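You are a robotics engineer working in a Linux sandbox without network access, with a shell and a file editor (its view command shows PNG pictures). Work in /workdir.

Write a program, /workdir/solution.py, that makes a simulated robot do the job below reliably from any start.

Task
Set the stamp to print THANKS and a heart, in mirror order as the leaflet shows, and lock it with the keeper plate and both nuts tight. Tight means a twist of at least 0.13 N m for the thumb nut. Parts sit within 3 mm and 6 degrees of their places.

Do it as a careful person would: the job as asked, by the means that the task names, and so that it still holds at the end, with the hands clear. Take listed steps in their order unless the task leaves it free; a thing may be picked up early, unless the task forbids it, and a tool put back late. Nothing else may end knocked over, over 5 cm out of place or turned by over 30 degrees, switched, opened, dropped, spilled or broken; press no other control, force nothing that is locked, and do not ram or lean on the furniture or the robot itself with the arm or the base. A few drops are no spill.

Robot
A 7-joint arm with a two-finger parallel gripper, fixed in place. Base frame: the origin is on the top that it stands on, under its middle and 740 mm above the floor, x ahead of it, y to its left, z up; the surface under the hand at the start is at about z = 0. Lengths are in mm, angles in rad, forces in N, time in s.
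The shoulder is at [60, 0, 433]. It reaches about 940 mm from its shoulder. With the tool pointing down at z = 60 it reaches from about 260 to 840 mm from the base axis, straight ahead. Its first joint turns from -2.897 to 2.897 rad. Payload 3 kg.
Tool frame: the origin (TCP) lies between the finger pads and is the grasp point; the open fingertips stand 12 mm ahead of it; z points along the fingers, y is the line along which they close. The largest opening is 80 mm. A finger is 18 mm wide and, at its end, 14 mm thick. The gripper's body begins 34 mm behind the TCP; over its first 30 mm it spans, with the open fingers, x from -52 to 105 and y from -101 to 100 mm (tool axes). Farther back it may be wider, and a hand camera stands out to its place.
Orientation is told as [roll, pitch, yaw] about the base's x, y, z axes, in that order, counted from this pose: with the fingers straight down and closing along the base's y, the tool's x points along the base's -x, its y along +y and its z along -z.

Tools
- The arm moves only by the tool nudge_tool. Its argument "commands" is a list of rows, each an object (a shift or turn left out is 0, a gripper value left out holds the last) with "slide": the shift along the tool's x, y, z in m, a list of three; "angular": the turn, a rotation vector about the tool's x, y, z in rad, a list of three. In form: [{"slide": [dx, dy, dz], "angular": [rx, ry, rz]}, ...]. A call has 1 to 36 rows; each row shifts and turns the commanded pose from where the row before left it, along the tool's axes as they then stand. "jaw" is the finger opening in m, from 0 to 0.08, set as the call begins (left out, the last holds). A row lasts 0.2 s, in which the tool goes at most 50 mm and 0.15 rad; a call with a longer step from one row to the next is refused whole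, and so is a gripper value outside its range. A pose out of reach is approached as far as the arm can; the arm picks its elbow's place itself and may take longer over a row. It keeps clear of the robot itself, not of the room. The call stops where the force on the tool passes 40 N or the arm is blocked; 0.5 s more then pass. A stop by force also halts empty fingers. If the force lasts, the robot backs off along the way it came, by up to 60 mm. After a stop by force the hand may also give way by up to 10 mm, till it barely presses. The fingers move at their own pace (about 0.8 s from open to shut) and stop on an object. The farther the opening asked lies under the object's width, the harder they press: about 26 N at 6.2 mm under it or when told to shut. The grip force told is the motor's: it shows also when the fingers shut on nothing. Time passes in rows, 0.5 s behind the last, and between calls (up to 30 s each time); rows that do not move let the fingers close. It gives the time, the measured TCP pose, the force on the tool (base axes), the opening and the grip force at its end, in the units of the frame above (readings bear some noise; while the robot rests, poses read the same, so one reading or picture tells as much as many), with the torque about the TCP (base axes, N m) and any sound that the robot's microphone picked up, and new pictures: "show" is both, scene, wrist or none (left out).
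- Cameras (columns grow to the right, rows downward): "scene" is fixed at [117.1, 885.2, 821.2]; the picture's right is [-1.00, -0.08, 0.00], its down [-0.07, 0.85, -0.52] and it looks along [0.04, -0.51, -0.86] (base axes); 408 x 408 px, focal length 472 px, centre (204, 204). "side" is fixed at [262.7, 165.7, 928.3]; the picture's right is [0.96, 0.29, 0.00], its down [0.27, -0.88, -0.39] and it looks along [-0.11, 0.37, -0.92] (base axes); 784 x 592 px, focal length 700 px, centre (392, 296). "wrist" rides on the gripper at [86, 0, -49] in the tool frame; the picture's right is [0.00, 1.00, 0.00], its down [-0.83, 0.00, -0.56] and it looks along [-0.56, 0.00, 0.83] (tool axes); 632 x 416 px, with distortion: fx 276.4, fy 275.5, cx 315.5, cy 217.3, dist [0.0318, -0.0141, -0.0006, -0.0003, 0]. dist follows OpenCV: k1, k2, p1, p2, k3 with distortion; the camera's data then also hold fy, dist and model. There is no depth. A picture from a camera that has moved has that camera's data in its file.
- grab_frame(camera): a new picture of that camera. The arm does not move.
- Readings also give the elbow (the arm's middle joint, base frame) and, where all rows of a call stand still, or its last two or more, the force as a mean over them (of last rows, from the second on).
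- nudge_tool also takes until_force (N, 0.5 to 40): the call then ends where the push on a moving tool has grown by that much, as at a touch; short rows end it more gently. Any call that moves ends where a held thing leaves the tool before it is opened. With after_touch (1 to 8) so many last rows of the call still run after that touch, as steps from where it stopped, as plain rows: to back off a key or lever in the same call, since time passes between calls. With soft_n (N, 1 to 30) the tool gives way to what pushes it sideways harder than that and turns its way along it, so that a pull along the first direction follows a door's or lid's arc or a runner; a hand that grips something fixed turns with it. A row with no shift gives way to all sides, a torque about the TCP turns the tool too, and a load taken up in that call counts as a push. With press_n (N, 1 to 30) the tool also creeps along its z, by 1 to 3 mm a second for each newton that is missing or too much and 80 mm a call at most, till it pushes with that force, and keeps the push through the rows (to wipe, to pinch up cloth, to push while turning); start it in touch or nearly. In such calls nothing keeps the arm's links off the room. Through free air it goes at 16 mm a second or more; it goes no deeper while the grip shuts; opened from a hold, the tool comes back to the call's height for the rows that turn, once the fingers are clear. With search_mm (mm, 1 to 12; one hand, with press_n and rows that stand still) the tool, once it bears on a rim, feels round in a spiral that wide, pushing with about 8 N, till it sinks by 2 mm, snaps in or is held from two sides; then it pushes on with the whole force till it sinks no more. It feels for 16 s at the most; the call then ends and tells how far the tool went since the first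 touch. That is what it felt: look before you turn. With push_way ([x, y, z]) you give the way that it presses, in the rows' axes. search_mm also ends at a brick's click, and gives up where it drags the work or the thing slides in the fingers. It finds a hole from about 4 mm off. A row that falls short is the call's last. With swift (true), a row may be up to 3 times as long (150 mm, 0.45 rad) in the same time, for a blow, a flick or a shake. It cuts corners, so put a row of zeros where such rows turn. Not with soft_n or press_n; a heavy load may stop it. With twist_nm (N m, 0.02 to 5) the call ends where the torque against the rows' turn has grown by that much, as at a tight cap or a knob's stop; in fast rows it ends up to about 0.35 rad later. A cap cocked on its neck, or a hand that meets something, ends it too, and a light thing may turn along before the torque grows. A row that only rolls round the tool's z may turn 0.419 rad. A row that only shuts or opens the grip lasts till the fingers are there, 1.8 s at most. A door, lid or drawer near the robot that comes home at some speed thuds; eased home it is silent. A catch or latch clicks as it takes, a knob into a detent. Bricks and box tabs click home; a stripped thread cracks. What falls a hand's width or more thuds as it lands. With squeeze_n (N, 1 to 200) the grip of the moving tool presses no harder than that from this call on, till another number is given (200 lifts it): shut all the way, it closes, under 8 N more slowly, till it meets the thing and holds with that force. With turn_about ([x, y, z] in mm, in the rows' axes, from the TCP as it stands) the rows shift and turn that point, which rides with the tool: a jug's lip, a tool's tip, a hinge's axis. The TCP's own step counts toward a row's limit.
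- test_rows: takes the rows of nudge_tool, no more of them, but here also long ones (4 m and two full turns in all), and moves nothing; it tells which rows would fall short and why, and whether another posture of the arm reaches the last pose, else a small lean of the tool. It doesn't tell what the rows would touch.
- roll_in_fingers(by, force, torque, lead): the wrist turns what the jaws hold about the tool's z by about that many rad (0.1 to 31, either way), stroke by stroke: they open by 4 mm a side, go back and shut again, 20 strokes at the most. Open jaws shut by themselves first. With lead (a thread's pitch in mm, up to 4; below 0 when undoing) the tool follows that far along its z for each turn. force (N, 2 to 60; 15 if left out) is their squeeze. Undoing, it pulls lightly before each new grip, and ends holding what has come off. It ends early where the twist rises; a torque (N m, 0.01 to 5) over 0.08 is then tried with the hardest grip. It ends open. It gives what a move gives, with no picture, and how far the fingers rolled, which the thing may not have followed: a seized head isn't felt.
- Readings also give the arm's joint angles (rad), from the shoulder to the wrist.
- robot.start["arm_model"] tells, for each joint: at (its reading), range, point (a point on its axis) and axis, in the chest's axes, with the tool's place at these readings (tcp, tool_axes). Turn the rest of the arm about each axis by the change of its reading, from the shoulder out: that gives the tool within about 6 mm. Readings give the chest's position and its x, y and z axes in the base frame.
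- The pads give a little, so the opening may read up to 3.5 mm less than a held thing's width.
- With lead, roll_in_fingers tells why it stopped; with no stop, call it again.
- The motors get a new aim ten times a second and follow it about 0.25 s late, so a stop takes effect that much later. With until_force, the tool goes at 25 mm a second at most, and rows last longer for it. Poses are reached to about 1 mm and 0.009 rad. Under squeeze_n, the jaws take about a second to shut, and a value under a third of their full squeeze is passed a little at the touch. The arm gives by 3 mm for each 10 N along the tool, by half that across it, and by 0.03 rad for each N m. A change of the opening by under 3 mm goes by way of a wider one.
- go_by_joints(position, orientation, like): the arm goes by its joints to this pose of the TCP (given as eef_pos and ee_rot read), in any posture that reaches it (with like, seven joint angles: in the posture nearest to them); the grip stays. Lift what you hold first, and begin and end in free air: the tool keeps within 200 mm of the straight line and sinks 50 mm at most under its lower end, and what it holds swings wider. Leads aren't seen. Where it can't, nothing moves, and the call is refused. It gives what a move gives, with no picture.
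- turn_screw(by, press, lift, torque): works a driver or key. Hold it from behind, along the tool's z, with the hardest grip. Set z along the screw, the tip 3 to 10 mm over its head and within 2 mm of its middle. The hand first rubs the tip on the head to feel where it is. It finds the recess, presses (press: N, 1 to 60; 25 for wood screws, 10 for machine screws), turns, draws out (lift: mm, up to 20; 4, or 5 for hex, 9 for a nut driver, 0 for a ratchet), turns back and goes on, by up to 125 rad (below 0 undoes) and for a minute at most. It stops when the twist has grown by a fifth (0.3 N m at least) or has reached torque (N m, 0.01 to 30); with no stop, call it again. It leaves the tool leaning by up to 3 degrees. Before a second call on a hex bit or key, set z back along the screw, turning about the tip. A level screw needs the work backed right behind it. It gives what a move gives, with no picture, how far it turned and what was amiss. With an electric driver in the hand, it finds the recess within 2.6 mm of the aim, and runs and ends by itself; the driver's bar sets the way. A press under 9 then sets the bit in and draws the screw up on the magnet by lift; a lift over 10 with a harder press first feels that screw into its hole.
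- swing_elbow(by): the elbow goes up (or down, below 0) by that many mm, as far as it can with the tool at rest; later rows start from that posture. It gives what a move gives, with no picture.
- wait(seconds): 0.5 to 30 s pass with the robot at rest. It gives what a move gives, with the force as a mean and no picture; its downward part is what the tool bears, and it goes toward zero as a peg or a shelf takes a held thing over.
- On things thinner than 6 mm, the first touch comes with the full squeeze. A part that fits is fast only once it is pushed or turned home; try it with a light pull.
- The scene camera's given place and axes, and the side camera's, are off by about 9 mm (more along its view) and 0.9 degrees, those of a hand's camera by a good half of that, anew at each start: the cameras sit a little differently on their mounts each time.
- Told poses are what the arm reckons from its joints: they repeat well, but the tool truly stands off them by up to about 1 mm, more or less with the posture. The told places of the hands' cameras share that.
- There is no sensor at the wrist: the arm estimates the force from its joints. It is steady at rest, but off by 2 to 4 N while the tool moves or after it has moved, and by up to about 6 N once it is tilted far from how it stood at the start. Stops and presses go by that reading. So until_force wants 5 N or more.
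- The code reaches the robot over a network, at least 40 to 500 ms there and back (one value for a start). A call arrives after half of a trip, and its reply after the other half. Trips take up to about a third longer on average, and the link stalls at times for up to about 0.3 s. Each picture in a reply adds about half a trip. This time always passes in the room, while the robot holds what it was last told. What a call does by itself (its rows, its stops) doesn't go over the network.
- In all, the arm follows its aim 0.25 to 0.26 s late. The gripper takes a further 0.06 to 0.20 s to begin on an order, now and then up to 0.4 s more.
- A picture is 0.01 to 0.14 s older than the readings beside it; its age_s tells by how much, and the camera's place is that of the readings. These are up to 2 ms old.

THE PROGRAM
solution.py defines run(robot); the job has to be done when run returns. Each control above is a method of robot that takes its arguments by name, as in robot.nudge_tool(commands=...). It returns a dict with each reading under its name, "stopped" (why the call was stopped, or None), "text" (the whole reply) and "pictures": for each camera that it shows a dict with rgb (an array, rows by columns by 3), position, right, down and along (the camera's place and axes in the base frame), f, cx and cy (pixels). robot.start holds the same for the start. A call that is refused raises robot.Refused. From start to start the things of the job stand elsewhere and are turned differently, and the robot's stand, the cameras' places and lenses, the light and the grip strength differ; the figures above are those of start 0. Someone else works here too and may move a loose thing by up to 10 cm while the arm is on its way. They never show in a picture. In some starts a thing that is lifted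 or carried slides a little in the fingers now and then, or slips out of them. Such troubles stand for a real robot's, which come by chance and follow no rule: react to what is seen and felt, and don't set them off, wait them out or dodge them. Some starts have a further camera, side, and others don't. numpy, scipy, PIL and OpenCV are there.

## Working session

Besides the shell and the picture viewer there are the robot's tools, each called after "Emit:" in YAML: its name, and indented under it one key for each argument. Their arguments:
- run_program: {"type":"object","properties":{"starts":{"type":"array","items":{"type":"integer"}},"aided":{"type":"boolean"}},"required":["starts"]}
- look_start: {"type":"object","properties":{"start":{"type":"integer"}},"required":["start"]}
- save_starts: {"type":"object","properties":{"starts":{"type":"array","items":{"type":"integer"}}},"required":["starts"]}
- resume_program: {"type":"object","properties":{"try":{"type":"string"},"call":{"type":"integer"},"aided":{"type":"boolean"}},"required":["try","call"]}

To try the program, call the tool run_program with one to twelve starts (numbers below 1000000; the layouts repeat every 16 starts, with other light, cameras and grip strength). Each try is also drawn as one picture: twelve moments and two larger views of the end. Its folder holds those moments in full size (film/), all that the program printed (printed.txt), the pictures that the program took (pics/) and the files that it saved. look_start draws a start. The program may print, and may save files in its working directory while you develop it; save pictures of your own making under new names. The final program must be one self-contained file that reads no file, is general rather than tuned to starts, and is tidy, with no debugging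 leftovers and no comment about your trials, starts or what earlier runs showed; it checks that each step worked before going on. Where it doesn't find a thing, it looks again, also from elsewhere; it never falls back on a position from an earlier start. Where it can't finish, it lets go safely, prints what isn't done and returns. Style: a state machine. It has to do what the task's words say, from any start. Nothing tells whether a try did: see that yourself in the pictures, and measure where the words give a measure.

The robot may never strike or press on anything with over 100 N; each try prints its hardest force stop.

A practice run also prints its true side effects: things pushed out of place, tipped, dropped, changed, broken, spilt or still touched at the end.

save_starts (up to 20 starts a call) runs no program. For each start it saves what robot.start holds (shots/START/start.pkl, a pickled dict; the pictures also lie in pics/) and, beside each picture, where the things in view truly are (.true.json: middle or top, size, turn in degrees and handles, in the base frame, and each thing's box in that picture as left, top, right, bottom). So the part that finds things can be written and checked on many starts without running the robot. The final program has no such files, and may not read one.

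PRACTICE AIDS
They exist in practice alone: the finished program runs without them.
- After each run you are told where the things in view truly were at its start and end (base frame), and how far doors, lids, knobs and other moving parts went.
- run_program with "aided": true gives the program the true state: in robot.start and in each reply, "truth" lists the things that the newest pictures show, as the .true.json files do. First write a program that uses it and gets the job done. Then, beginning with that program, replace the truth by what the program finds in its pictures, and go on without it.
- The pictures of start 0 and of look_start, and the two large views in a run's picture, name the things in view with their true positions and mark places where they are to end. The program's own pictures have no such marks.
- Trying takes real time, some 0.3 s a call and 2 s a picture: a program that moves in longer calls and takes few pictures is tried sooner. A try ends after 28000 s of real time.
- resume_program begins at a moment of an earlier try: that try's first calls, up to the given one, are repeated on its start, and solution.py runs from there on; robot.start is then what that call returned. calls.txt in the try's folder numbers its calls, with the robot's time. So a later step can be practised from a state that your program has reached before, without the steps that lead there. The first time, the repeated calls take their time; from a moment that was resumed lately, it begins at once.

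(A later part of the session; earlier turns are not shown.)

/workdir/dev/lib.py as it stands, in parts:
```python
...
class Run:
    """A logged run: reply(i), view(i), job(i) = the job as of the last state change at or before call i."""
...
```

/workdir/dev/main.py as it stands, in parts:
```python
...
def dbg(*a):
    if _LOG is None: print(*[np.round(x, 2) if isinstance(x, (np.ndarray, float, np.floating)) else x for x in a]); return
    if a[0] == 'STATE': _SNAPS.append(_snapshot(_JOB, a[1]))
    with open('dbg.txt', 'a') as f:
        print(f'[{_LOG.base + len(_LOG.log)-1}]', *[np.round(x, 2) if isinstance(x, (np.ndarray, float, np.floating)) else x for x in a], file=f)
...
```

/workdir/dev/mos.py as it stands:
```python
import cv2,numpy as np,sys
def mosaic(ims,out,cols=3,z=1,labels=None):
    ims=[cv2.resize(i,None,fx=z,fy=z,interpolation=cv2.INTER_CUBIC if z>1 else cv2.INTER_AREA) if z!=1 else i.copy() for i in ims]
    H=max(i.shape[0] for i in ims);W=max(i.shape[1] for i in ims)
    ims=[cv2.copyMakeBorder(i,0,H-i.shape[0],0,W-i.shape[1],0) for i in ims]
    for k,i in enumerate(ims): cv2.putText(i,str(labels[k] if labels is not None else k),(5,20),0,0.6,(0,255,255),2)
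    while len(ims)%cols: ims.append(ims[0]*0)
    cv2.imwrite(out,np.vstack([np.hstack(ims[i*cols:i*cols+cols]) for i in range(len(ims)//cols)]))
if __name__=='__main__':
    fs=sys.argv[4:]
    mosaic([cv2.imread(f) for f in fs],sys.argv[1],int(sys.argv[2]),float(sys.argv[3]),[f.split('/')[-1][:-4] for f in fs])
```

```bash
cd /workdir; cat dev/src/p2.py
```

```text
# ---------------------------------------------------------------------------------------------
# Seeing with the hand camera
# ---------------------------------------------------------------------------------------------

WARM = 0.25                            # wood and brass are warmer than the table by more than this


class Camera:
    """The lens and the mount of the hand camera, and the colour that it gives to the table."""

    def __init__(self, reading):
        picture = reading['pictures']['wrist']
        self.size = picture['rgb'].shape[1::-1]
        self.lens = np.array([[picture['f'], 0, picture['cx'] - 0.5],
                              [0, picture.get('fy', picture['f']), picture['cy'] - 0.5], [0, 0, 1]])
        self.maps = cv2.initUndistortRectifyMap(self.lens, np.array(picture.get('dist', [0.0] * 5)),
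                                                None, self.lens, self.size, cv2.CV_32FC1)
        told = rigid(picture['position'])
        axes = np.array([picture['right'], picture['down'], picture['along']]).T
        told[:3, :3] = Rotation.from_matrix(axes).as_matrix()
        self.mount = inv(pose_of(np.r_[reading['eef_pos'], reading['ee_rot']])) @ told
        self.mount_error = 11.0
        self.table_colour = np.zeros(3, np.float32)


class View:
    """One picture of the hand camera, free of distortion, as logarithms of red, green and blue."""

    def __init__(self, camera, reading):
        self.camera = camera
        self.tool = pose_of(np.r_[reading['eef_pos'], reading['ee_rot']])
        self.opening = reading['grip_width']
        rgb = reading['pictures']['wrist']['rgb'].astype(np.float32)
        rgb = cv2.remap(rgb, *camera.maps, cv2.INTER_CUBIC, borderMode=cv2.BORDER_REPLICATE)
        self.rgb = cv2.GaussianBlur(np.maximum(rgb, 0), (0, 0), 0.6)

    @property
    def pose(self):
        return self.tool @ self.camera.mount

    @property
    def eye(self):
        return self.pose[:3, 3]

    def project(self, points):
        local = apply(inv(self.pose), points) @ self.camera.lens.T
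        return local[:, :2] / np.maximum(local[:, 2:], 1e-3)

    def rays(self, pixels):
        return np.c_[pixels, np.ones(len(pixels))] @ inv(self.camera.lens).T @ self.pose[:3, :3].T

    def sees(self, points, solids=(), border=8):
        """Which points lie in the picture with neither a finger nor a solid in front of them."""
        pixels = self.project(points)
        seen = ((pixels > border) & (pixels < np.array(self.camera.size) - border)).all(1)
        fingers = [solid(self.tool, corners) for corners in finger_boxes(self.opening)]
        seen[seen] = ~(hidden(points[seen], self.eye, fingers, self.camera.mount_error)
                       | hidden(points[seen], self.eye, solids))
        return seen

    def flatten(self, grid, z, solids=()):
        """The picture laid on a level plane, as log colours relative to the table's, and where
        that plane is in sight."""
        to_camera = inv(self.pose) @ grid.pose(z)
        warp = self.camera.lens @ to_camera[:3, [0, 1, 3]]
        rgb = cv2.warpPerspective(self.rgb, warp, (grid.count,) * 2, borderMode=cv2.BORDER_REPLICATE,
                                  flags=cv2.INTER_LINEAR | cv2.WARP_INVERSE_MAP)
        coarse = Grid(grid.centre, grid.half, max(grid.step, grid.half / 60))
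        seen = self.sees(coarse.points(z), solids, 3).reshape(coarse.count, -1).astype(np.uint8)
        seen = cv2.resize(seen, rgb.shape[:2], interpolation=cv2.INTER_NEAREST_EXACT) > 0
        return np.log(rgb + 6) - self.camera.table_colour, seen

    def ground(self, reach):
        """The point of the table that the picture is centred on, at most `reach` from the eye."""
        axis = self.pose[:3, :3] @ (0, -0.15, 1)
        return self.eye + axis * min(self.eye[2] / max(-axis[2], 1e-3), reach)


class Grid:
    """A square of cells on a level plane; columns run along x and rows along y."""

    def __init__(self, centre, half, step):
        self.centre, self.half, self.step = np.array(centre[:2], float), half, step
        self.count = 2 * round(half / step) + 1
        self.corner = self.centre - step * (self.count // 2)

    def pose(self, z):
        return rigid((*self.corner, z)) @ np.diag([self.step, self.step, 1, 1])

    def place(self, row, column):
        return self.corner + self.step * np.array([column, row]).T

    def points(self, z):
        rows, columns = np.indices((self.count,) * 2).reshape(2, -1)
        return np.c_[self.place(rows, columns), np.full(len(rows), z)]

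    def read(self, cells, points):
        index = np.round((points[:, :2] - self.corner) / self.step).astype(int)
        columns, rows = np.clip(index, 0, self.count - 1).T
        return cells[rows, columns]


def warmth(colours):
    return colours[..., 0] - colours[..., 2]


def redness(colours):
    return colours[..., 0] - colours[..., 1]


def find_outline(view, name, z, centre, half, solids=(), yaws=None):
    """The best match of the frame's or the plate's outline, lying level with its underside at z.
    Returns a score from 0 to 1 and the pose."""
    top = SHAPES[name].boxes[0][1, 2]
    grid = Grid(centre, half + 125, 2.0)
    colours, seen = view.flatten(grid, z + top, solids)
    if name == 'plate':
        shade, soft = warmth(colours), 0.04
        outer, inner = rectangle(116, 22, 0, 4), rectangle(64.7, 11.8, 0, 6)
        points, normals = np.r_[outer[0], inner[0]], np.r_[outer[1], -inner[1]]
    else:
        shade, soft = colours.mean(2), 0.012
        points, normals = rectangle(120, 34, 0, 4)
        seen &= cv2.dilate((warmth(colours) < -0.45).astype(np.uint8), np.ones((3, 3))) == 0
    shade = cv2.GaussianBlur(shade, (0, 0), 1.2)
    rise_y, rise_x = np.gradient(shade)
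    scale = seen / (np.hypot(rise_x, rise_y) + soft)
    rise = np.pad(np.stack([rise_x * scale, rise_y * scale]), ((0, 0), (2, 2), (2, 2)))
    count, best = 2 * round(half / grid.step) + 1, (-1.0, None)
    first = grid.count // 2 - count // 2
    for yaw in np.arange(0, np.pi, 0.035) if yaws is None else yaws:
        turn = upright(0, 0, 0, yaw)
        cells = np.round(apply(turn, points)[:, :2] / grid.step).astype(int) + first + 2
        score = np.zeros((count, count), np.float32)
        for (column, row), (nx, ny, _) in zip(cells, apply(turn, normals).tolist()):
            window = rise[:, row:row + count, column:column + count]
            score += nx * window[0] + ny * window[1]
        row, column = np.unravel_index(score.argmax(), score.shape)
        if score[row, column] / len(points) > best[0]:
            place = grid.place(row + first, column + first)
            best = (score[row, column] / len(points), upright(*place, z, yaw))
    return best


def glyph_templates():
    """For each turn of a block, on a 1 mm grid: its face, each glyph's shades with zero mean over
    the face, and weights for the bare wood that each glyph leaves."""
    yaws = np.arange(72) * np.pi / 36
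    offsets = Grid((0, 0), 13, 1).points(0)
    inks = [cv2.GaussianBlur(draw_glyph(name) / 255, (0, 0), 7) for name in GLYPHS]
    faces, shades, bare = [], [], []
    for yaw in yaws:
        local = apply(upright(0, 0, 0, -yaw), offsets)[:, :2]
        columns, rows = np.clip(np.round(local * INK_SCALE) + INK_MIDDLE, 0, 2 * INK_MIDDLE).astype(int).T
        light = np.array([1 - ink[rows, columns] for ink in inks])
        faces.append((np.abs(local) < (8.4, 10.4)).all(1))
        shades.append((light - light[:, faces[-1]].mean(1, keepdims=True)) * faces[-1])
        bare.append((light > 0.9) * faces[-1])
    faces, shades, bare = (np.array(a, np.float32) for a in (faces, shades, bare))
    return yaws, faces, shades / norm(shades, axis=2, keepdims=True), bare / bare.sum(2, keepdims=True)


GLYPH_YAWS, GLYPH_FACES, GLYPH_SHADES, GLYPH_BARE = glyph_templates()


def find_blocks(view, grid, z, solids):
    """Blocks that stand upright at the level z, on a 1 mm grid."""
    colours, seen = view.flatten(grid, z + GLYPH_LEVEL, solids)
    seen = cv2.erode(seen.astype(np.uint8), np.ones((13, 13)), borderValue=0) > 0
    wood = np.clip((warmth(colours) - 0.1) / 0.15, 0, 1)
    likely = seen & (cv2.blur(wood, (21, 21)) > 0.25) & (cv2.blur(wood, (91, 91)) < 0.6)
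    rows, columns = np.nonzero(likely[13:-13, 13:-13])
    green_windows, wood_windows = (np.lib.stride_tricks.sliding_window_view(cells, (27, 27))
                                   for cells in (np.exp(colours[..., 1]), wood))
    scores = np.zeros((len(rows), len(GLYPHS)), np.float32)
    turns = np.zeros(scores.shape, int)
    for start in range(0, len(rows), 4000):
        some = slice(start, start + 4000)
        green, woody = (w[rows[some], columns[some]].reshape(-1, 27 * 27) for w in (green_windows, wood_windows))
        mean_square = (green @ GLYPH_FACES.T) ** 2 / GLYPH_FACES.sum(1)
        spread = np.sqrt(green ** 2 @ GLYPH_FACES.T - mean_square * (1 - 0.05 ** 2))
        match = np.tensordot(green, GLYPH_SHADES, (1, 2)) / spread[..., None]
        match *= np.minimum(np.tensordot(woody, GLYPH_BARE, (1, 2)) / 0.9, 1)
        scores[some], turns[some] = match.max(1), match.argmax(1)
    rows, columns = rows + 13, columns + 13
    hue = cv2.blur(redness(colours), (15, 15))[rows, columns]
    brass = cv2.blur(warmth(colours), (15, 15))[rows, columns] > 0.62
    scores[(hue > 0.4) | brass, :-1] *= 0.6
    scores[hue < 0.3, -1] *= 0.6
    found, places = [], grid.place(rows, columns)
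    while scores.max(initial=0) > 0.64:
        index, glyph = np.unravel_index(scores.argmax(), scores.shape)
        apart = norm(places - places[index], axis=1)
        pose = upright(*places[index], z, GLYPH_YAWS[turns[index, glyph]])
        found.append(Thing(GLYPHS[glyph], pose, dict(zip(GLYPHS, scores[apart < 4].max(0))),
                           norm(view.eye - pose[:3, 3])))
        scores[apart < 16] = 0
    return found


def find_nuts(view, grid, z, solids):
    """Nuts that lie flat at the level z, on a 1 mm grid: brass rings with a dark hole."""
    colours, seen = view.flatten(grid, z + NUT_HIGH, solids)
    radius = norm(Grid((0, 0), 22, 1).points(0), axis=1).reshape(45, 45)

    def mean(cells, inner, outer):
        ring = ((radius >= inner) & (radius <= outer)).astype(np.float32)
        return cv2.filter2D(cells.astype(np.float32), -1, ring / ring.sum())

    yellow = warmth(colours) - 1.2 * np.maximum(redness(colours) - 0.25, 0)
    brass = np.clip((yellow - 0.45) / 0.35, 0, 1) * seen
    hole = mean(colours[..., 0], 5.5, 8.5) - mean(colours[..., 0], 0, 2.5)
    score = (mean(brass, 5, 9.5) - mean(brass, 17, 22)) * np.clip(0.5 + hole, 0, 1) + 0.05 * hole
    found = []
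    while score.max() > 0.5:
        row, column = np.unravel_index(score.argmax(), score.shape)
        pose = upright(*grid.place(row, column), z, 0)
        found.append(Thing('nut', pose, {'nut': min(score.max(), 1.0)}, norm(view.eye - pose[:3, 3])))
        cv2.circle(score, (int(column), int(row)), 20, 0, -1)
    return found


def find_lumps(view, grid, z, solids):
    """Wooden or brass things of about a part's size that lie on the level z in any way."""
    colours, seen = view.flatten(grid, z, solids)
    warm = cv2.morphologyEx((warmth(colours) > WARM).astype(np.uint8), cv2.MORPH_CLOSE, np.ones((5, 5)))
    warm = cv2.morphologyEx(warm * seen, cv2.MORPH_OPEN, np.ones((6, 6)))
    found = []
    for (*_, width, height, area), (column, row) in list(zip(*cv2.connectedComponentsWithStats(warm)[2:]))[1:]:
        if area > 110 and max(width, height) < 90:
            place = view.eye + (np.r_[grid.place(row, column), z] - view.eye) * (1 - 12 / (view.eye[2] - z))
            found.append(Thing('lump', upright(*place[:2], z, 0), seen_from=norm(view.eye - place)))
    return found


def edge_offsets(view, shape, pose, solids, reach):
    """How far, in pixels, the picture's edges lie from the shape's. Returns the offsets, their
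    slopes for a small motion of the shape in its own frame, and the number of edges looked for."""
    to_camera = inv(view.pose) @ pose
    eye = inv(to_camera)[:3, 3]
    points, along, first, second = shape.edges.transpose(1, 0, 2)
    to_eye = (eye - points) / norm(eye - points, axis=1)[:, None]
    keep = ((first * to_eye).sum(1) > 0.01) & ((second * to_eye).sum(1) > 0.01)
    keep &= ~hidden(points, eye, [solid(np.eye(4), corners) for corners in shape.opaque], -0.3)
    keep[keep] = view.sees(apply(pose, points[keep]), solids)
    points, along = points[keep], along[keep]
    pixels = view.project(apply(pose, points))
    tangent = view.project(apply(pose, points + 0.1 * along)) - pixels
    tangent /= norm(tangent, axis=1)[:, None] + 1e-9
    normal = tangent[:, ::-1] * (-1, 1)

    apart = pixels[:, None] - pixels[None]
    across = np.abs((apart * normal[:, None]).sum(2))
    crowded = ((across > 0.7) & (across < 2.5) & (np.abs((apart * tangent[:, None]).sum(2)) < 6)
               & (np.abs(tangent @ tangent.T) > 0.98)).any(1) & (reach < 2.5)
    points, pixels, tangent, normal = (a[~crowded] for a in (points, pixels, tangent, normal))
    if not len(points):
        return np.zeros(0), np.zeros((0, 6)), 0

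    steps = np.arange(-reach - 1, reach + 1.01, 0.5)
    profile = 0
    for shift in (-1.2, 0, 1.2):
        probe = pixels[:, None] + steps[:, None] * normal[:, None] + shift * tangent[:, None]
        profile = profile + cv2.remap(view.rgb, probe.astype(np.float32), None, cv2.INTER_CUBIC) / 3
    slope = norm(profile[:, 2:] - profile[:, :-2], axis=2)
    before, peak, after = slope[:, :-2], slope[:, 1:-1], slope[:, 2:]
    merit = np.sqrt(peak) * np.exp(-0.5 * (steps[2:-2] / reach) ** 2) * (peak >= before) * (peak >= after)
    at = np.arange(len(points)), merit.argmax(1)
    offsets = steps[2:-2][at[1]] + 0.25 * (before[at] - after[at]) \
        / np.minimum(before[at] - 2 * peak[at] + after[at], -1e-6)
    found = (merit[at] > 0) & (peak[at] > 3)

    local = apply(to_camera, points)
    pull = normal * np.diag(view.camera.lens)[:2] / local[:, 2:]
    pull = np.c_[pull, -(pull * local[:, :2]).sum(1) / local[:, 2]] @ to_camera[:3, :3]
    return offsets[found], np.c_[pull, np.cross(points, pull)][found], len(points)


@dataclass
class Fit:
    pose: np.ndarray
    support: float                     # the share of the edges looked for that were found in place
    information: np.ndarray


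LEVEL = (5, 5, 0.05, 1e-4, 1e-4, 0.1)              # leeway of a thing that stands at a known height
FREE = (5, 5, 5, 0.1, 0.1, 0.1)


def fit(views, thing, leeway, solids=(), reach=4.0):
    """Moves a thing's model onto its edges in the views. `leeway` is how far it may be off along
    and about its own axes, `reach` how many pixels the first search spans."""
    pose, stiffness = thing.pose, np.diag(1 / np.square(leeway))
    for reach in [r for r in (16, 12, 9, 7, 5, 4, 3) if r <= reach] + [2.5, 2, 1.5, 1.5]:
        offsets, slopes, counts = zip(*(edge_offsets(v, thing.shape, pose, solids, reach) for v in views))
        offsets, slopes = np.concatenate(offsets), np.vstack(slopes)
        moved, step, scale = twist_of(inv(thing.pose) @ pose), np.zeros(6), max(reach / 4, 0.35)
        for _ in range(4):
            weights = 1 / (1 + ((offsets - slopes @ step) / scale) ** 2) / (8 * scale ** 2)
            information = slopes.T @ (slopes * weights[:, None])
            step = np.linalg.solve(information + stiffness, slopes.T @ (weights * offsets) - stiffness @ moved)
        pose = pose @ rigid(step[:3], step[3:])
    support = (np.abs(offsets - slopes @ step) < 0.9).sum() / max(sum(counts), 20)
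    return Fit(pose, support, information)


class Silhouette:
    """The warm patch that a view shows near a point, on a small screen with 1 mm cells. A cell
    counts +1 in the patch, -1 outside it, and 0 where other things could be the cause."""

    HALF = 48

    def __init__(self, view, point, wooden, others):
        self.eye, self.turn = view.eye, view.pose[:3, :3]
        local = (point - self.eye) @ self.turn
        self.depth, self.corner = local[2], local[:2] - self.HALF
        cells = Grid(local, self.HALF, 1).points(self.depth)
        points, size = cells @ self.turn.T + self.eye, (2 * self.HALF + 1,) * 2
        rgb = cv2.remap(view.rgb, view.project(points).reshape(*size, 2).astype(np.float32), None, cv2.INTER_LINEAR)
        warm = warmth(np.log(rgb + 6) - view.camera.table_colour) > WARM
        beyond = self.eye + 2 * (points - self.eye)
        telling = view.sees(points, others, 2) & ~(warm.ravel() & hidden(beyond, self.eye, wooden, 2.5))
        telling = telling.reshape(size)
        patches = cv2.morphologyEx((warm & telling).astype(np.uint8), cv2.MORPH_OPEN, np.ones((2, 2)))
        patch = np.zeros(size, np.uint8)
        for outline in cv2.findContours(patches, cv2.RETR_EXTERNAL, cv2.CHAIN_APPROX_NONE)[0]:
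            if cv2.pointPolygonTest(outline, (self.HALF,) * 2, True) > -14:
                cv2.drawContours(patch, [outline], 0, 1, -1)
        dark = rgb.mean(2) < 0.55 * np.median(rgb.mean(2)[patch > 0]) if patch.any() else False
        ink = dark & (cv2.morphologyEx(patch, cv2.MORPH_CLOSE, np.ones((7, 7))) > 0)
        self.gain = np.where((patch > 0) | ink, 1, -1 * telling).astype(np.float32)
        self.area = (self.gain > 0).sum()
        self.ray = (points[self.gain.ravel() > 0].mean(0) if self.area else point) - self.eye

    def match(self, hulls):
        cover = np.zeros(self.gain.shape, np.float32)
        for corners in hulls:
            local = (corners - self.eye) @ self.turn
            cells = (local[:, :2] * self.depth / local[:, 2:] - self.corner) * 16
            cv2.fillConvexPoly(cover, cv2.convexHull(cells.astype(np.int32)), 1, cv2.LINE_8, 4)
        return np.vdot(cover, self.gain)


def find_pose(views, name, point, wooden, others):
    """The pose of a block or nut that lies near a point in any way: first by its silhouettes in
    the views, then by its edges. `wooden` and `others` are the solids of the known things."""
    shape = SHAPES[name]
    for _ in range(3):
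        screens = [Silhouette(view, point, wooden, others) for view in views]
        across = [(np.eye(3) - np.outer(s.ray, s.ray) / (s.ray @ s.ray)) * (s.area > 40) for s in screens]
        point = np.linalg.solve(sum(across) + 0.01 * np.eye(3),
                                sum(a @ s.eye for a, s in zip(across, screens)) + 0.01 * point)
    centred = rigid(-shape.boxes[0].mean(0))
    area = max(sum(screen.area for screen in screens), 300)

    def match(pose):
        hulls = [apply(pose @ centred, corners) for corners in shape.hulls]
        return sum(screen.match(hulls) for screen in screens) / area

    def climb(pose):
        score = match(pose)
        for size in (3, 3, 1.5, 1.5, 0.7):
            for step in size * np.vstack([np.eye(6), -np.eye(6)]):
                trial = pose @ rigid(step[:3], step[3:] / 14)
                score, pose = max((score, pose), (match(trial), trial), key=lambda pair: pair[0])
        return score, pose

    starts = [rigid(point, turn) for turn in Rotation.random(1200, random_state=0).as_rotvec()]
    peaks = sorted(map(climb, sorted(starts, key=match)[-60:]), key=lambda peak: -peak[0])
    fits = [fit(views, Thing(name, pose @ centred @ flip), FREE, wooden + others)
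            for _, pose in peaks[:12] for flip in (np.eye(4), FLIP)]
    best = max(fits, key=lambda seen: seen.support + 2 * match(seen.pose @ inv(centred)))
    return best, match(best.pose @ inv(centred))


def calibrate(camera, views, things, solids):
    """Corrects the camera's mount, and the poses of the frame and the plate, so that all views
    agree. Returns the height of the table and the number of sightings that agree."""
    sightings = []
    for view, (index, thing) in itertools.product(views, enumerate(things)):
        others = solids + solids_of(t for t in things if t is not thing)
        score, pose = find_outline(view, thing.name, thing.place[2], thing.place, 36, others,
                                   yaw_of(thing.pose) + np.linspace(-0.07, 0.07, 7))
        seen = fit([view], Thing(thing.name, pose), (5, 5, 10, 0.015, 0.015, 0.05), others, reach=9)
        if score > 0.35 and seen.support > 0.5:
            spread = inv(seen.information + 1e-6 * np.eye(6)) + np.diag(np.square([0.25] * 3 + [0.0015] * 3))
            sightings.append((view.tool, inv(view.pose) @ seen.pose, index, np.linalg.cholesky(inv(spread)).T))

    def unpack(x):
        poses = [upright(*thing.place, yaw_of(thing.pose)) @ upright(dx, dy, x[6], turn)
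                 for thing, (dx, dy, turn) in zip(things, x[7:].reshape(-1, 3))]
        return camera.mount @ rigid(x[:3], x[3:6]), poses

    def errors(x):
        mount, poses = unpack(x)
        misses = [weight @ twist_of(inv(tool @ mount @ seen) @ poses[index])
                  for tool, seen, index, weight in sightings]
        return np.concatenate([*misses, x / np.r_[[8] * 3, [0.012] * 3, 0.6, [30, 30, 0.2] * len(things)]])

    x = np.zeros(7 + 3 * len(things))
    for loss in ('soft_l1', 'cauchy'):
        x = least_squares(errors, x, loss=loss, f_scale=2, x_scale='jac').x
    agreeing = (norm(errors(x)[:-len(x)].reshape(-1, 6), axis=1) < 6).sum()
    camera.mount, poses = unpack(x)
    for thing, pose in zip(things, poses):
        thing.pose = pose
    return x[6], agreeing


def stereo_points(first, second, normal):
    """Places of the corners in the first view, found by trying each height against the second.
    The surface round each corner is taken to have the given normal."""
    greys = [np.log(view.rgb.mean(2) + 6) for view in (first, second)]
    corners = cv2.goodFeaturesToTrack(greys[0], 1500, 0.002, 4)
    if corners is None:
        return np.zeros((0, 3))
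    patches = corners + Grid((0, 0), 4, 1).points(0)[:, :2].astype(np.float32)
    middles = first.rays(corners[:, 0])
    middles /= np.maximum(-middles[:, 2:], 0.05)
    rays = first.rays(patches.reshape(-1, 2)).reshape(len(corners), -1, 3)
    rays = (rays * ((middles @ normal)[:, None] / np.minimum(rays @ normal, -0.05))[..., None]).reshape(-1, 3)

    def texture(grey, pixels):
        values = cv2.remap(grey, pixels.reshape(patches.shape).astype(np.float32), None, cv2.INTER_LINEAR)
        values -= values.mean(1, keepdims=True)
        return values / (norm(values, axis=1, keepdims=True) + 0.02)

    drops = 1 / np.linspace(1 / (first.eye[2] + 20), 1 / (first.eye[2] - 285), 130)
    wanted = texture(greys[0], patches)
    match = np.array([(wanted * texture(greys[1], second.project(first.eye + drop * rays))).sum(1)
                      for drop in drops])
    best = match.argmax(0)
    rival = np.where(np.abs(np.arange(len(drops))[:, None] - best) > 4, match, -1).max(0)
    points = first.eye + middles * drops[best][:, None]
    clear = (match.max(0) > 0.7) & (1 - rival > 1.3 * (1 - match.max(0)))
    return points[clear & first.sees(points) & second.sees(points)]


def best_sheet(points):
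    """The plane leaning back like a leaflet that most points lie on: its pose and those points."""
    def gaps(sheet, points):
        return points @ heading(sheet[0] + np.pi / 2) - np.tan(LEAFLET_LEAN) * (points[:, 2] - 5) - sheet[1]

    most = 0
    for yaw in np.arange(0, 2 * np.pi, 0.02):
        feet = np.sort(gaps((yaw, 0), points))
        counts = np.searchsorted(feet, feet + 8) - np.arange(len(feet))
        if counts.max() > most:
            most, sheet = counts.max(), (yaw, feet[counts.argmax()] + 4)
    for _ in range(3):
        along = points @ heading(sheet[0])
        order = np.sort(along[np.abs(gaps(sheet, points)) < 5])
        run = max(np.split(order, np.nonzero(np.diff(order) > 90)[0] + 1), key=len)
        on = (np.abs(gaps(sheet, points)) < 5) & (along >= run[0]) & (along <= run[-1])
        sheet = least_squares(gaps, sheet, loss='soft_l1', args=(points[on],)).x
    foot = heading(sheet[0] + np.pi / 2) * (sheet[1] - 5 * np.tan(LEAFLET_LEAN))
    return upright(*foot, sheet[0]), on


def find_leaflets(pairs):
    """The leaflets in pairs of views, as (pose, left end, right end)."""
    def raised_points(normal):
        points = np.vstack([stereo_points(*pair, normal) for pair in pairs])
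        return points[(points[:, 2] > 40) & (points[:, 2] < 280)]

    def in_sight(pose, x):
        points = apply(pose, [(x, z * np.tan(LEAFLET_LEAN), z) for z in range(30, 240, 20)])
        return np.any([a.sees(points) & b.sees(points) for a, b in pairs], axis=0).sum()

    points, found = raised_points(Z), []
    if len(points) >= 20:
        points = raised_points(best_sheet(points)[0][:3, :3] @ (0, -np.cos(LEAFLET_LEAN), np.sin(LEAFLET_LEAN)))
    while len(points) >= 20:
        pose, on = best_sheet(points)
        if on.sum() < 20:
            break
        along = np.sort(apply(inv(pose), points[on])[:, 0])
        left, right = along[1] - 12, along[-2] + 12
        if in_sight(pose, left - 30) > in_sight(pose, right + 30):
            right = max(right, left + LEAFLET_WIDTH)
        else:
            left = min(left, right - LEAFLET_WIDTH)
        if np.ptp(points[on, 2]) > 30:
            found.append((pose, left, right))
        points = points[~on & (distance(points, [leaflet_solid(pose, left, right)]) > 20)]
    return found


def bare_table(view, grid, solids):
    """Which cells are in sight, and which of those show the table with nothing on it."""
    colours, seen = view.flatten(grid, 0, solids)
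    colours = cv2.GaussianBlur(colours, (0, 0), 0.8)
    rough = cv2.morphologyEx(colours.mean(2), cv2.MORPH_GRADIENT, np.ones((3, 3))) > 0.14
    plain = (np.abs(warmth(colours)) < 0.11) & (np.abs(redness(colours)) < 0.08) & (colours.mean(2) > -0.75)
    return seen, seen & plain & ~rough
```

```bash
cd /workdir/dev; cat lib.py; echo ------; cat t16.py; echo ------; cat t17.py; echo ------; cat t19.py; echo -----; cat sum.sh; cat show.py; cat calls.py; ls /workdir/runs | tail -30; ls /workdir/shots
```

```text
import sys,pickle,json,time,glob,numpy as np,cv2
sys.path.insert(0,'/workdir/dev')
from mos import mosaic
src=''.join(open(f).read() for f in sorted(glob.glob('/workdir/dev/src/p?.py')))+open('/workdir/dev/hook.py').read()
open('/workdir/dev/main.py','w').write(src)
import main
from main import *
np.set_printoptions(precision=2,suppress=True,linewidth=170)
def truth(s,extra=()):
    T={}
    for c in ['scene','wrist','side']:
        for t in json.load(open(f'/workdir/shots/{s%16}/pics/000_{c}.true.json'))['things']: T[(t['name'],tuple(t['centre']))]=t
    for r in extra:
        for t in r.get('truth',[]): T[(t['name'],tuple(t['centre']))]=t
    return list(T.values())
SHORT={'stamp frame':'frame','keeper plate':'plate','thumb nut':'nut','heart block':'heart',**{f'letter {c.lower()} block':c for c in 'THANKS'}}
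def bgr(view,z=1):
    im=np.clip(view.rgb[...,::-1],0,255).astype(np.uint8)
    return cv2.resize(im,None,fx=z,fy=z,interpolation=cv2.INTER_CUBIC) if z!=1 else im.copy()
def dots(im,uv,z=1,col=(0,0,255),r=1):
    for u in uv:
        if np.abs(u).max()<5000: cv2.circle(im,tuple(((u+.5)*z-.5).round().astype(int).tolist()),r,col,-1)
def overlay(im,view,thing,z=1,solids=(),col=(0,0,255),r=1):
    sh,pose=thing.shape,thing.pose
    eye=apply(inv(pose),view.eye); p,a,f,s=sh.edges.transpose(1,0,2); e=eye-p; e/=norm(e,axis=1)[:,None]
    k=((f*e).sum(1)>.01)&((s*e).sum(1)>.01)&~hidden(p,eye,[solid(np.eye(4),c) for c in sh.opaque],-.3)
    P=apply(pose,p[k]); dots(im,view.project(P[view.sees(P,solids)]),z,col,r)
def decode(r):
    if isinstance(r,str) or not r.get('pictures'): return r
    return {**r,'pictures':{c:{**p,'rgb':cv2.imdecode(p['rgb'],1)} for c,p in r['pictures'].items()}}
class Run:
    """A logged run: reply(i), view(i), job(i) = the job as of the last state change at or before call i."""
    def __init__(s,tag):
        s.dir=glob.glob(f'/workdir/runs/{tag}*')[0]; s.log=pickle.load(open(s.dir+'/log.pkl','rb'))
        s.snaps=pickle.load(open(s.dir+'/snaps.pkl','rb')); s.base=s.snaps[0]['call'] if s.snaps else 0
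    def reply(s,i): return decode(s.log[i-s.base][2])
    def shots(s): return [i+s.base for i,l in enumerate(s.log) if not isinstance(l[2],str) and l[2].get('pictures')]
    def job(s,i):
        snap=[x for x in s.snaps if x['call']<=i][-1]
        class R: start=s.reply(s.shots()[0]); Refused=ZeroDivisionError
        j=Job(R); main._restore(j,snap); 
        if 'eef_pos' in s.reply(i): j.arm.read(s.reply(i))
        return j
    def view(s,i,job=None): return View((job or s.job(i)).camera,s.reply(i))
------
from lib import *
from scipy.optimize import least_squares
data=[]
for d in sorted(glob.glob('/workdir/runs/018*')):
    L=pickle.load(open(d+'/log.pkl','rb')); m=L[0][2]['arm_model']; prev=L[0][2]
    for k,(n,kw,r) in enumerate(L[1:],1):
        if isinstance(r,str) or 'eef_pos' not in r: continue
        if n=='nudge_tool' and not r['stopped'] and not any('reach' in a for a in r) and np.abs(np.array(r['joint angles'])-prev['joint angles']).max()>0.3 and not(kw.get('jaw') is None and r['eef_pos'][2]<45 and k%5):
            data.append((m,np.array(prev['joint angles']),kw['commands'],np.array(r['joint angles']),d[-2:],k))
        prev=r
print(len(data))
def chain(m,q):
    T=np.eye(4); P=[];A=[]
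    for a,p,ax,qq in zip(m['at'],m['point'],m['axis'],q):
        p=np.array(p); ax=np.array(ax); P.append(apply(T,p)); A.append(T[:3,:3]@ax); S=rigid(turn=ax*(qq-a)); S[:3,3]=p-S[:3,:3]@p; T=T@S
    E=rigid(m['tcp']); E[:3,:3]=np.array(m['tool_axes']).T
    return np.array(P),np.array(A),T@E
def sim(m,q,cmds,w,k,sub=2):
    goal=chain(m,q)[2]; q=q.copy()
    for c in cmds:
        for _ in range(sub):
            goal=goal@rigid(np.array(c['slide'])*1000/sub,np.array(c.get('angular',(0,0,0)))/sub)
            P,A,E=chain(m,q); J=np.c_[np.cross(A,E[:3,3]-P)/1000,A].T
            e=np.r_[(goal-E)[:3,3]/1000,cv2.Rodrigues(goal[:3,:3]@E[:3,:3].T)[0].ravel()]
            Jp=(J*w).T@inv((J*w)@J.T+1e-5*np.eye(6)); z=-k*q*np.array([0,0,1,0,1,0,0])/sub
            q+=Jp@e+z-Jp@(J@z)
    return q
some=data[::3]
for w,k in ((np.ones(7),0),(np.ones(7),0.02),(np.ones(7),0.1)):
    E=np.array([sim(m,q,c,w,k)-q1 for m,q,c,q1,*_ in some]); print(k,np.percentile(np.abs(E[:,4]),[50,75,90,100]),np.percentile(np.abs(E[:,2]),[50,75,90,100]))
------
from lib import *
exec(open('t16.py').read().split('print(len(data))')[1].split('def sim')[0])
def balls(m,q):
    P,A,E=chain(m,q); P=P+(0,0,433.1); W=P[4]; f=-A[4]; s=A[5]
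    c=[P[6]-35*A[6],P[6]+50*A[6],W,W+75*s,W+100*f+75*s,W+190*f+50*s,W+280*f,P[3]+55*A[3],P[3]-55*A[3]]
    return np.array(c),np.array([48,48,55,55,45,48,60,65,65])
for tag in ('018_start7','018_start4','018_start0','018_start2','018_start5','018_start3','018_start6'):
    R=Run(tag); j=R.job(20); m=R.log[0][2]['arm_model']; out=[];o2=[]
    for k,(n,kw,r) in enumerate(R.log):
        if isinstance(r,str) or 'eef_pos' not in r: continue
        c,rad=balls(m,r['joint angles']); d=distance(c,j.room.solids)-rad; out.append((int(d.min()),int(d.argmin()),k))
        d=distance(c,ROBOT_BODY)-rad; o2.append((int(d.min()),int(d.argmin()),k))
    print(tag,sorted(out)[:4],sorted(o2)[:2])
------
from lib import *
rows=[]
for tag,ks,name,P in (('018_start7',(59,61,63),'H',(180,404,12)),('018_start5',(29,41,45),'T',(10,225,12)),('018_start7',(61,63,69),'N',(250,501,12)),('018_start7',(59,61,71),'nut',(216,619,8))):
    R=Run(tag); j=R.job(ks[0]); V=[R.view(k,j) for k in ks]; P=np.array(P,float)
    known=[t for t in j.loose if norm(t.place-P)>25]
    wooden=solids_of([j.rest,*known,*j.built_things()]); others=solids_of([j.frame,j.plate])+j.room.screens
    for v in V: print([t.place[:2].round().tolist() for t in find_lumps(v,Grid(v.ground(600),min(v.eye[2],420),1),0,j.room.screens+grown(wooden,4))],end=' ')
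    t=time.time(); f,m=find_pose(V,name,P,wooden,others); th=Thing(name,f.pose)
    print('\n',name,round(time.time()-t,1),'s',round(f.support,2),round(m,2),th.middle,np.degrees(tilt_of(f.pose)).round(1),min(apply(f.pose,h)[:,2].min() for h in th.shape.hulls).round(1))
    ims=[]
    for v in V:
        im=bgr(v,3); overlay(im,v,th,3); u=v.project(th.middle[None])[0]*3; ims.append(cv2.getRectSubPix(im,(240,240),tuple(u.tolist())))
        g=Silhouette(v,th.middle,wooden,others).gain; ims.append(cv2.resize(np.dstack([(g*120+128).astype(np.uint8)]*3),(240,240),interpolation=0))
    rows.append(np.hstack(ims))
cv2.imwrite('/tmp/a.png',np.vstack(rows))
-----
#!/bin/bash
# summary of a batch of runs
for d in $(ls -d /workdir/runs/$1* | sort -V); do echo "== $(basename $d) $(grep STATE $d/dbg.txt | tail -1)"; grep "SETBACK\|DROPPED\|Error\|STATE SEARCH" $d/dbg.txt | cut -c1-${3:-110} | head -${2:-6}; done
"""show.py RUN zoom cols call[:x,y,z[:half]] ... -> /tmp/a.png"""
from lib import *
R=Run(sys.argv[1]); z=float(sys.argv[2]); ims=[]
for a in sys.argv[4:]:
    p=a.split(':'); i=int(p[0]); v=R.view(i); im=bgr(v)
    if len(p)>1:
        u=v.project(np.array([eval(p[1])],float))[0]; h=int(p[2]) if len(p)>2 else 60
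        im=cv2.getRectSubPix(im,(2*h,2*h),tuple(u.tolist()))
    im=cv2.resize(im,None,fx=z,fy=z,interpolation=cv2.INTER_CUBIC); cv2.putText(im,str(i),(3,14),0,.5,(0,255,255)); ims.append(im)
c=int(sys.argv[3]); H=max(i.shape[0] for i in ims); W=max(i.shape[1] for i in ims)
out=np.zeros((H*((len(ims)+c-1)//c),W*c,3),np.uint8)
for k,im in enumerate(ims): out[k//c*H:k//c*H+im.shape[0],k%c*W:k%c*W+im.shape[1]]=im
cv2.imwrite('/tmp/a.png',out); print(R.shots())
from lib import *
R=Run(sys.argv[1])
for k in range(int(sys.argv[2]),int(sys.argv[3])+1):
    n,kw,r=R.log[k-R.base]
    if isinstance(r,str): print(k,n,'REFUSED',r[:200]); continue
    if n=='test_rows': print(k,n,len(kw['commands']),{a:str(b)[:260] for a,b in r.items() if a not in('text','stopped','pictures','clock') and ('fall' in a or 'post' in a)})
    else: print(k,n,len(kw.get('commands',[])),r['eef_pos'],r['ee_rot'],r['joint angles'],r['elbow'],r['ft_force'],(r['stopped'] or '')[:50],[str(r[a])[:150] for a in r if 'reach' in a])
007_start0
007_start1
007_start10
007_start11
007_start2
007_start3
007_start4
007_start5
007_start6
007_start7
007_start8
007_start9
008_start13
009_start13
010_start13
011_start13
012_start13
013_start13
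014_start13
015_start13
016_start13
017_start13
018_start0
018_start1
018_start2
018_start3
018_start4
018_start5
018_start6
018_start7
0
1
10
11
12
13
14
15
2
3
4
5
6
7
8
9
```

```bash
cd /workdir/dev; cat > t20.py <<'E'
from lib import *
for s in (0,2,3,4,6,7):
    R=Run(f'018_start{s}'); out=[]
    for sn in R.snaps:
        if sn['state'] in('GRIP','CHOOSE'):
            k=sn['call']
            while isinstance(R.log[k][2],str) or 'joint angles' not in R.log[k][2]: k-=1
            q=R.log[k][2]['joint angles']; out.append(f"{q[2]:.1f}/{q[4]:.1f}/{q[5]:.1f}")
    print(s,' '.join(out[:22]))
import pickle
for s in range(16):
    st=pickle.load(open(f'/workdir/shots/{s}/start.pkl','rb')); print(s,st['chest position'],st['eef_pos'],st['joint angles'])
print(st['arm_model']['range'], [k for k in st])
E
python3 t20.py
```

```text
0 -0.6/-0.6/-0.5 0.1/0.5/-0.1 -0.5/0.8/0.5 -0.6/1.1/0.5 -0.5/0.9/0.4 -0.6/1.1/0.5 -0.5/0.8/0.4 -0.1/0.3/0.2 -0.5/0.9/0.4 -0.4/0.9/0.3 -0.5/0.9/0.4 -0.3/1.1/0.2 0.0/-0.2/0.2 -0.2/0.2/0.7 -0.4/0.8/0.3 -0.1/0.1/0.2 -0.1/0.2/0.4 -0.1/0.2/0.4 -0.1/0.1/0.4 -0.1/0.1/0.4 -0.1/0.1/0.4 -0.1/0.1/0.4
2 -0.2/-1.3/0.1 0.3/-0.5/0.4 -0.1/0.2/0.6 -0.1/0.1/0.5 0.3/-0.6/0.3 -0.0/0.0/0.5 0.1/-0.6/0.1 0.5/-0.8/0.6 0.5/-0.6/1.0 -0.0/-0.0/0.4 0.0/-0.4/0.0 -0.1/0.4/0.3 0.0/-0.1/0.4 0.0/-0.1/0.5 0.1/-0.1/0.5 0.1/-0.1/0.5 0.1/-0.1/0.6 0.1/-0.1/0.6 0.1/-0.1/0.6 0.1/-0.1/0.7 0.1/-0.1/0.7 0.1/-0.0/0.8
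3 0.4/-1.6/0.5 0.6/-0.8/0.3 0.2/-1.0/0.1 0.1/-0.2/0.4 -0.2/0.2/0.8 0.1/-0.2/0.3 0.5/-0.8/0.5 -0.0/-0.5/-0.0 0.1/-0.2/0.3 0.1/-0.6/0.1 0.1/-0.2/0.3 -0.4/-0.3/-0.3 0.3/-1.1/0.2 -0.0/-0.4/-0.0 0.1/-0.3/0.2 0.2/-0.3/0.7 0.6/-1.1/0.5 0.0/-0.8/-0.2 0.0/0.2/-0.0 -0.0/0.0/0.2 -0.0/0.0/0.3 0.1/0.1/0.5
4 0.5/-2.4/0.2 0.3/-0.5/0.5 0.4/-0.9/0.3 0.4/-0.9/0.3 0.4/-0.9/0.3 0.4/-0.9/0.3 0.4/-0.9/0.3 0.4/-0.9/0.3 0.4/-0.9/0.3 0.4/-0.9/0.3 0.4/-0.7/0.5 0.4/-0.8/0.4 0.4/-0.8/0.3 0.4/-0.8/0.3 0.4/-0.8/0.3 0.4/-0.8/0.3 0.2/-1.3/0.1 0.6/-1.1/0.4 0.6/-0.9/0.6 0.0/-0.2/0.2 -0.3/-0.6/-0.3 0.4/-0.9/0.3
6 0.3/-2.5/0.1 0.2/-0.7/0.2 0.1/-0.4/0.2 -0.0/-0.4/-0.0 0.1/-0.3/0.2 0.4/-0.9/0.4 0.1/-0.3/0.2 0.0/-0.1/0.5 0.1/-0.3/0.2 -0.1/-0.3/-0.1 0.1/-0.3/0.1 -0.0/0.0/0.5 0.0/-0.3/0.1 0.3/-0.6/0.3 0.2/-0.7/0.2 0.0/-0.2/0.1 0.0/-0.3/0.1 0.3/-0.1/0.4 0.2/-0.5/0.3 0.2/-0.5/0.3 0.3/-0.6/0.4 0.2/-0.5/0.3
7 0.1/-2.1/0.2 0.2/-1.2/0.1 0.3/-0.7/0.3 0.1/-0.1/0.6 0.2/-0.7/0.2 -0.0/0.0/0.2 1.2/-1.1/1.0
0 [-0.0, 0.1, 433.1] [-100.4, 474.5, 240.7] [2.255, 0.195, -0.347, 2.395, 0.122, 0.565, 1.81]
1 [-0.2, -0.1, 433.0] [543.8, -132.7, 238.5] [-0.323, 0.19, 0.054, 2.395, -0.019, 0.557, -0.253]
2 [0.0, -0.1, 433.2] [66.1, 551.5, 268.7] [1.787, 0.248, -0.229, 2.211, 0.087, 0.691, 1.497]
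3 [0.2, -0.0, 433.1] [485.5, 278.8, 268.6] [0.578, 0.14, 0.003, 2.363, -0.002, 0.639, 0.581]
4 [-0.1, 0.1, 432.9] [390.8, 340.1, 256.7] [0.778, 0.082, 0.021, 2.485, -0.003, 0.572, 0.801]
5 [-0.0, 0.1, 433.1] [0.5, 438.7, 315.1] [1.044, -0.168, 0.67, 2.555, 0.159, 0.724, 1.59]
6 [-0.2, 0.0, 433.0] [125.1, 469.0, 283.8] [1.424, 0.017, 0.007, 2.477, 0.002, 0.648, 1.433]
7 [0.0, -0.1, 433.1] [179.3, 437.3, 343.7] [1.267, -0.159, 0.037, 2.496, 0.009, 0.805, 1.299]
8 [-0.1, -0.1, 433.0] [447.1, -117.8, 285.1] [-0.29, -0.169, -0.005, 2.697, -0.002, 0.614, -0.293]
9 [0.1, -0.1, 432.8] [37.2, -524.4, 300.5] [-1.606, 0.117, -0.01, 2.292, 0.002, 0.735, -1.618]
10 [0.1, -0.1, 433.0] [355.3, 299.6, 282.7] [0.754, -0.119, 0.04, 2.649, 0.007, 0.609, 0.789]
11 [-0.1, -0.1, 433.1] [305.9, 447.5, 303.4] [1.037, 0.073, 0.033, 2.34, -0.003, 0.728, 1.07]
12 [-0.1, -0.1, 433.1] [310.3, 303.8, 273.4] [0.845, -0.169, 0.038, 2.738, 0.012, 0.572, 0.873]
13 [0.2, -0.1, 433.1] [551.4, -95.8, 263.7] [-0.548, 0.14, 0.351, 2.391, -0.082, 0.621, -0.133]
14 [0.1, 0.1, 433.2] [488.3, -31.8, 253.0] [0.925, -0.03, -1.007, 2.63, -0.051, 0.527, -0.037]
15 [0.2, -0.1, 433.1] [479.1, 77.7, 287.0] [0.14, -0.115, 0.045, 2.628, 0.009, 0.627, 0.178]
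[[-2.86234, 2.86234], [-1.72788, 1.72788], [-2.86234, 2.86234], [0.10472, 3.03687], [-2.86234, 2.86234], [-0.57596, 3.12414], [-3.64774, 2.07694]] ['stopped', 'text', 'clock', 'eef_pos', 'ee_rot', 'ft_force', 'wrist_torque', 'grip_width', 'grip_force', 'joint angles', 'elbow', 'chest position', 'chest axes', 'pictures', 'arm_model']
```

```bash
cd /workdir; cat > dev/stats.py <<'E'
import sys,glob,re,numpy as np,collections
S=collections.defaultdict(list)
for f in glob.glob(f'/workdir/runs/{sys.argv[1]}*/dbg.txt'):
    for l in open(f):
        w=l.split()
        if len(w)<3: continue
        try:
            if w[1]=='measure': S['measure '+('nut' if w[2]=='nut' else 'block')].append(float(re.findall(r'[\d.]+',l.rsplit('[',1)[1])[0]) if l.strip().endswith(']') else float(w[-1]))
            elif w[1] in('row','nut','plate'): S[w[1]].append(float(w[-1]))
            elif w[1] in('refit','final'): S[w[1]+' '+(w[2] if w[2] in('frame','plate','nut') else 'block')].append(float(w[-1]))
            elif w[1]=='load': S['load'].append(float(w[-2]))
        except Exception as e: pass
for k,v in sorted(S.items()): print(f'{k:14}',len(v),np.percentile(v,[0,2,10,25,50,90]).round(2))
E
python3 dev/stats.py 018; grep -h "final\| plate \[" runs/018_start[36]/dbg.txt | cut -c1-100; grep -h " row " runs/018_start3/dbg.txt | tail -7;  python3 - <<'E'
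import json,glob,collections
D=collections.defaultdict(set)
for f in glob.glob('/workdir/shots/*/pics/*.true.json'):
    for t in json.load(open(f))['things']:
        D[t['name']].add(round(t['centre'][2]+t['size'][2]/2) if 'centre' in t else None)
for k,v in D.items(): print(k,sorted(v,key=str)[:6],end='; ')
E
```

```text
final block    14 [0.8  0.82 0.87 0.91 0.93 0.98]
final nut      4 [0.76 0.77 0.8  0.86 0.91 0.96]
final plate    2 [0.99 0.99 0.99 0.99 1.   1.  ]
load           49 [0.79 0.79 0.8  0.82 0.85 0.9 ]
measure block  206 [0.33 0.69 0.77 0.83 0.88 0.96]
measure nut    62 [0.43 0.44 0.68 0.9  0.97 1.  ]
nut            48 [0.86 0.92 0.93 0.94 0.96 0.98]
plate          2 [0.82 0.82 0.83 0.85 0.88 0.92]
refit frame    142 [0.53 0.56 0.73 0.77 0.82 0.92]
refit plate    2 [0.97 0.97 0.97 0.98 0.98 1.  ]
row            103 [0.62 0.8  0.86 0.91 0.95 0.99]
[222]    refit plate [-0.03  0.1   0.01 -0.   -0.    0.03] 1.0
[240]    plate [-0.39 -0.21 13.17  0.02 -0.36 -0.51] 0.93
[535]    final T [55.15  0.03  7.87  0.21  0.11 -0.12] 0.98
[535]    final H [37.08  0.03  7.83  0.08  0.07 -0.64] 0.92
[535]    final A [19.49 -0.07  8.02 -0.11 -0.36  0.33] 0.88
[535]    final N [ 1.42  0.52  7.93  0.01 -0.59  1.12] 0.93
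[535]    final K [-16.98   0.34   7.47  -0.24  -0.2   -0.9 ] 0.91
[535]    final S [-35.66   0.5    7.59  -0.14  -0.43   0.54] 0.86
[535]    final heart [-55.     0.52   7.5   -0.28  -0.15  -0.31] 0.93
[535]    final plate [-0.03  0.16 13.59 -0.08  0.2   0.05] 0.99
[535]    final nut [100.04  -0.12  18.92   0.01  -0.1   -0.  ] 0.93
[535]    final nut [-100.04   -0.08   18.72   -0.     -0.03   -0.  ] 0.89
[153]    refit plate [ 0.16  0.15 -0.01 -0.    0.   -0.15] 0.97
[169]    plate [-0.26 -0.22 13.3  -1.03 -0.25  0.2 ] 0.82
[499]    final T [54.87  0.41  7.95  0.23  0.16  0.48] 0.97
[499]    final H [36.92  0.34  7.88  0.05 -0.11  0.74] 0.96
[499]    final A [18.66  0.32  8.01  0.02 -0.09  0.51] 0.8
[499]    final N [ 0.55  0.26  7.98  0.06 -0.11  0.66] 0.98
[499]    final K [-17.79   0.19   8.08   0.04  -0.07  -0.43] 0.98
[499]    final S [-35.31  -0.02   8.76  -0.1    0.07   0.8 ] 0.93
[499]    final heart [-54.27  -0.11   7.94  -0.34  -0.23  -1.03] 0.91
[499]    final plate [-0.36 -0.04 14.28 -0.24  0.32  0.24] 1.0
[499]    final nut [100.15  -0.08  18.97   0.06  -0.02  -0.  ] 0.97
[499]    final nut [-100.26   -0.17   18.61    0.05   -0.04   -0.  ] 0.76
[220]    row T [56.02 -0.42  8.  ] -0.14 1.0
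[220]    row H [37.98 -0.36  8.  ] -0.06 0.99
[220]    row A [19.7  -0.26  8.  ] 0.14 0.95
[220]    row N [1.53 0.16 8.  ] 0.43 0.9
[220]    row K [-16.7   -0.38   8.  ] 0.02 0.96
[220]    row S [-35.44  -0.32   8.  ] 0.27 0.92
[220]    row heart [-55.29  -0.13   8.  ] -0.32 0.8
stamp frame [28]; letter t block [26]; letter h block [26]; letter a block [26]; letter n block [26]; letter k block [26]; letter s block [26]; heart block [26]; keeper plate [18]; thumb nut [12]; plate rest [12]; tall diamond tile [22]; leaflet [266]; low diamond tile [14]; 
```

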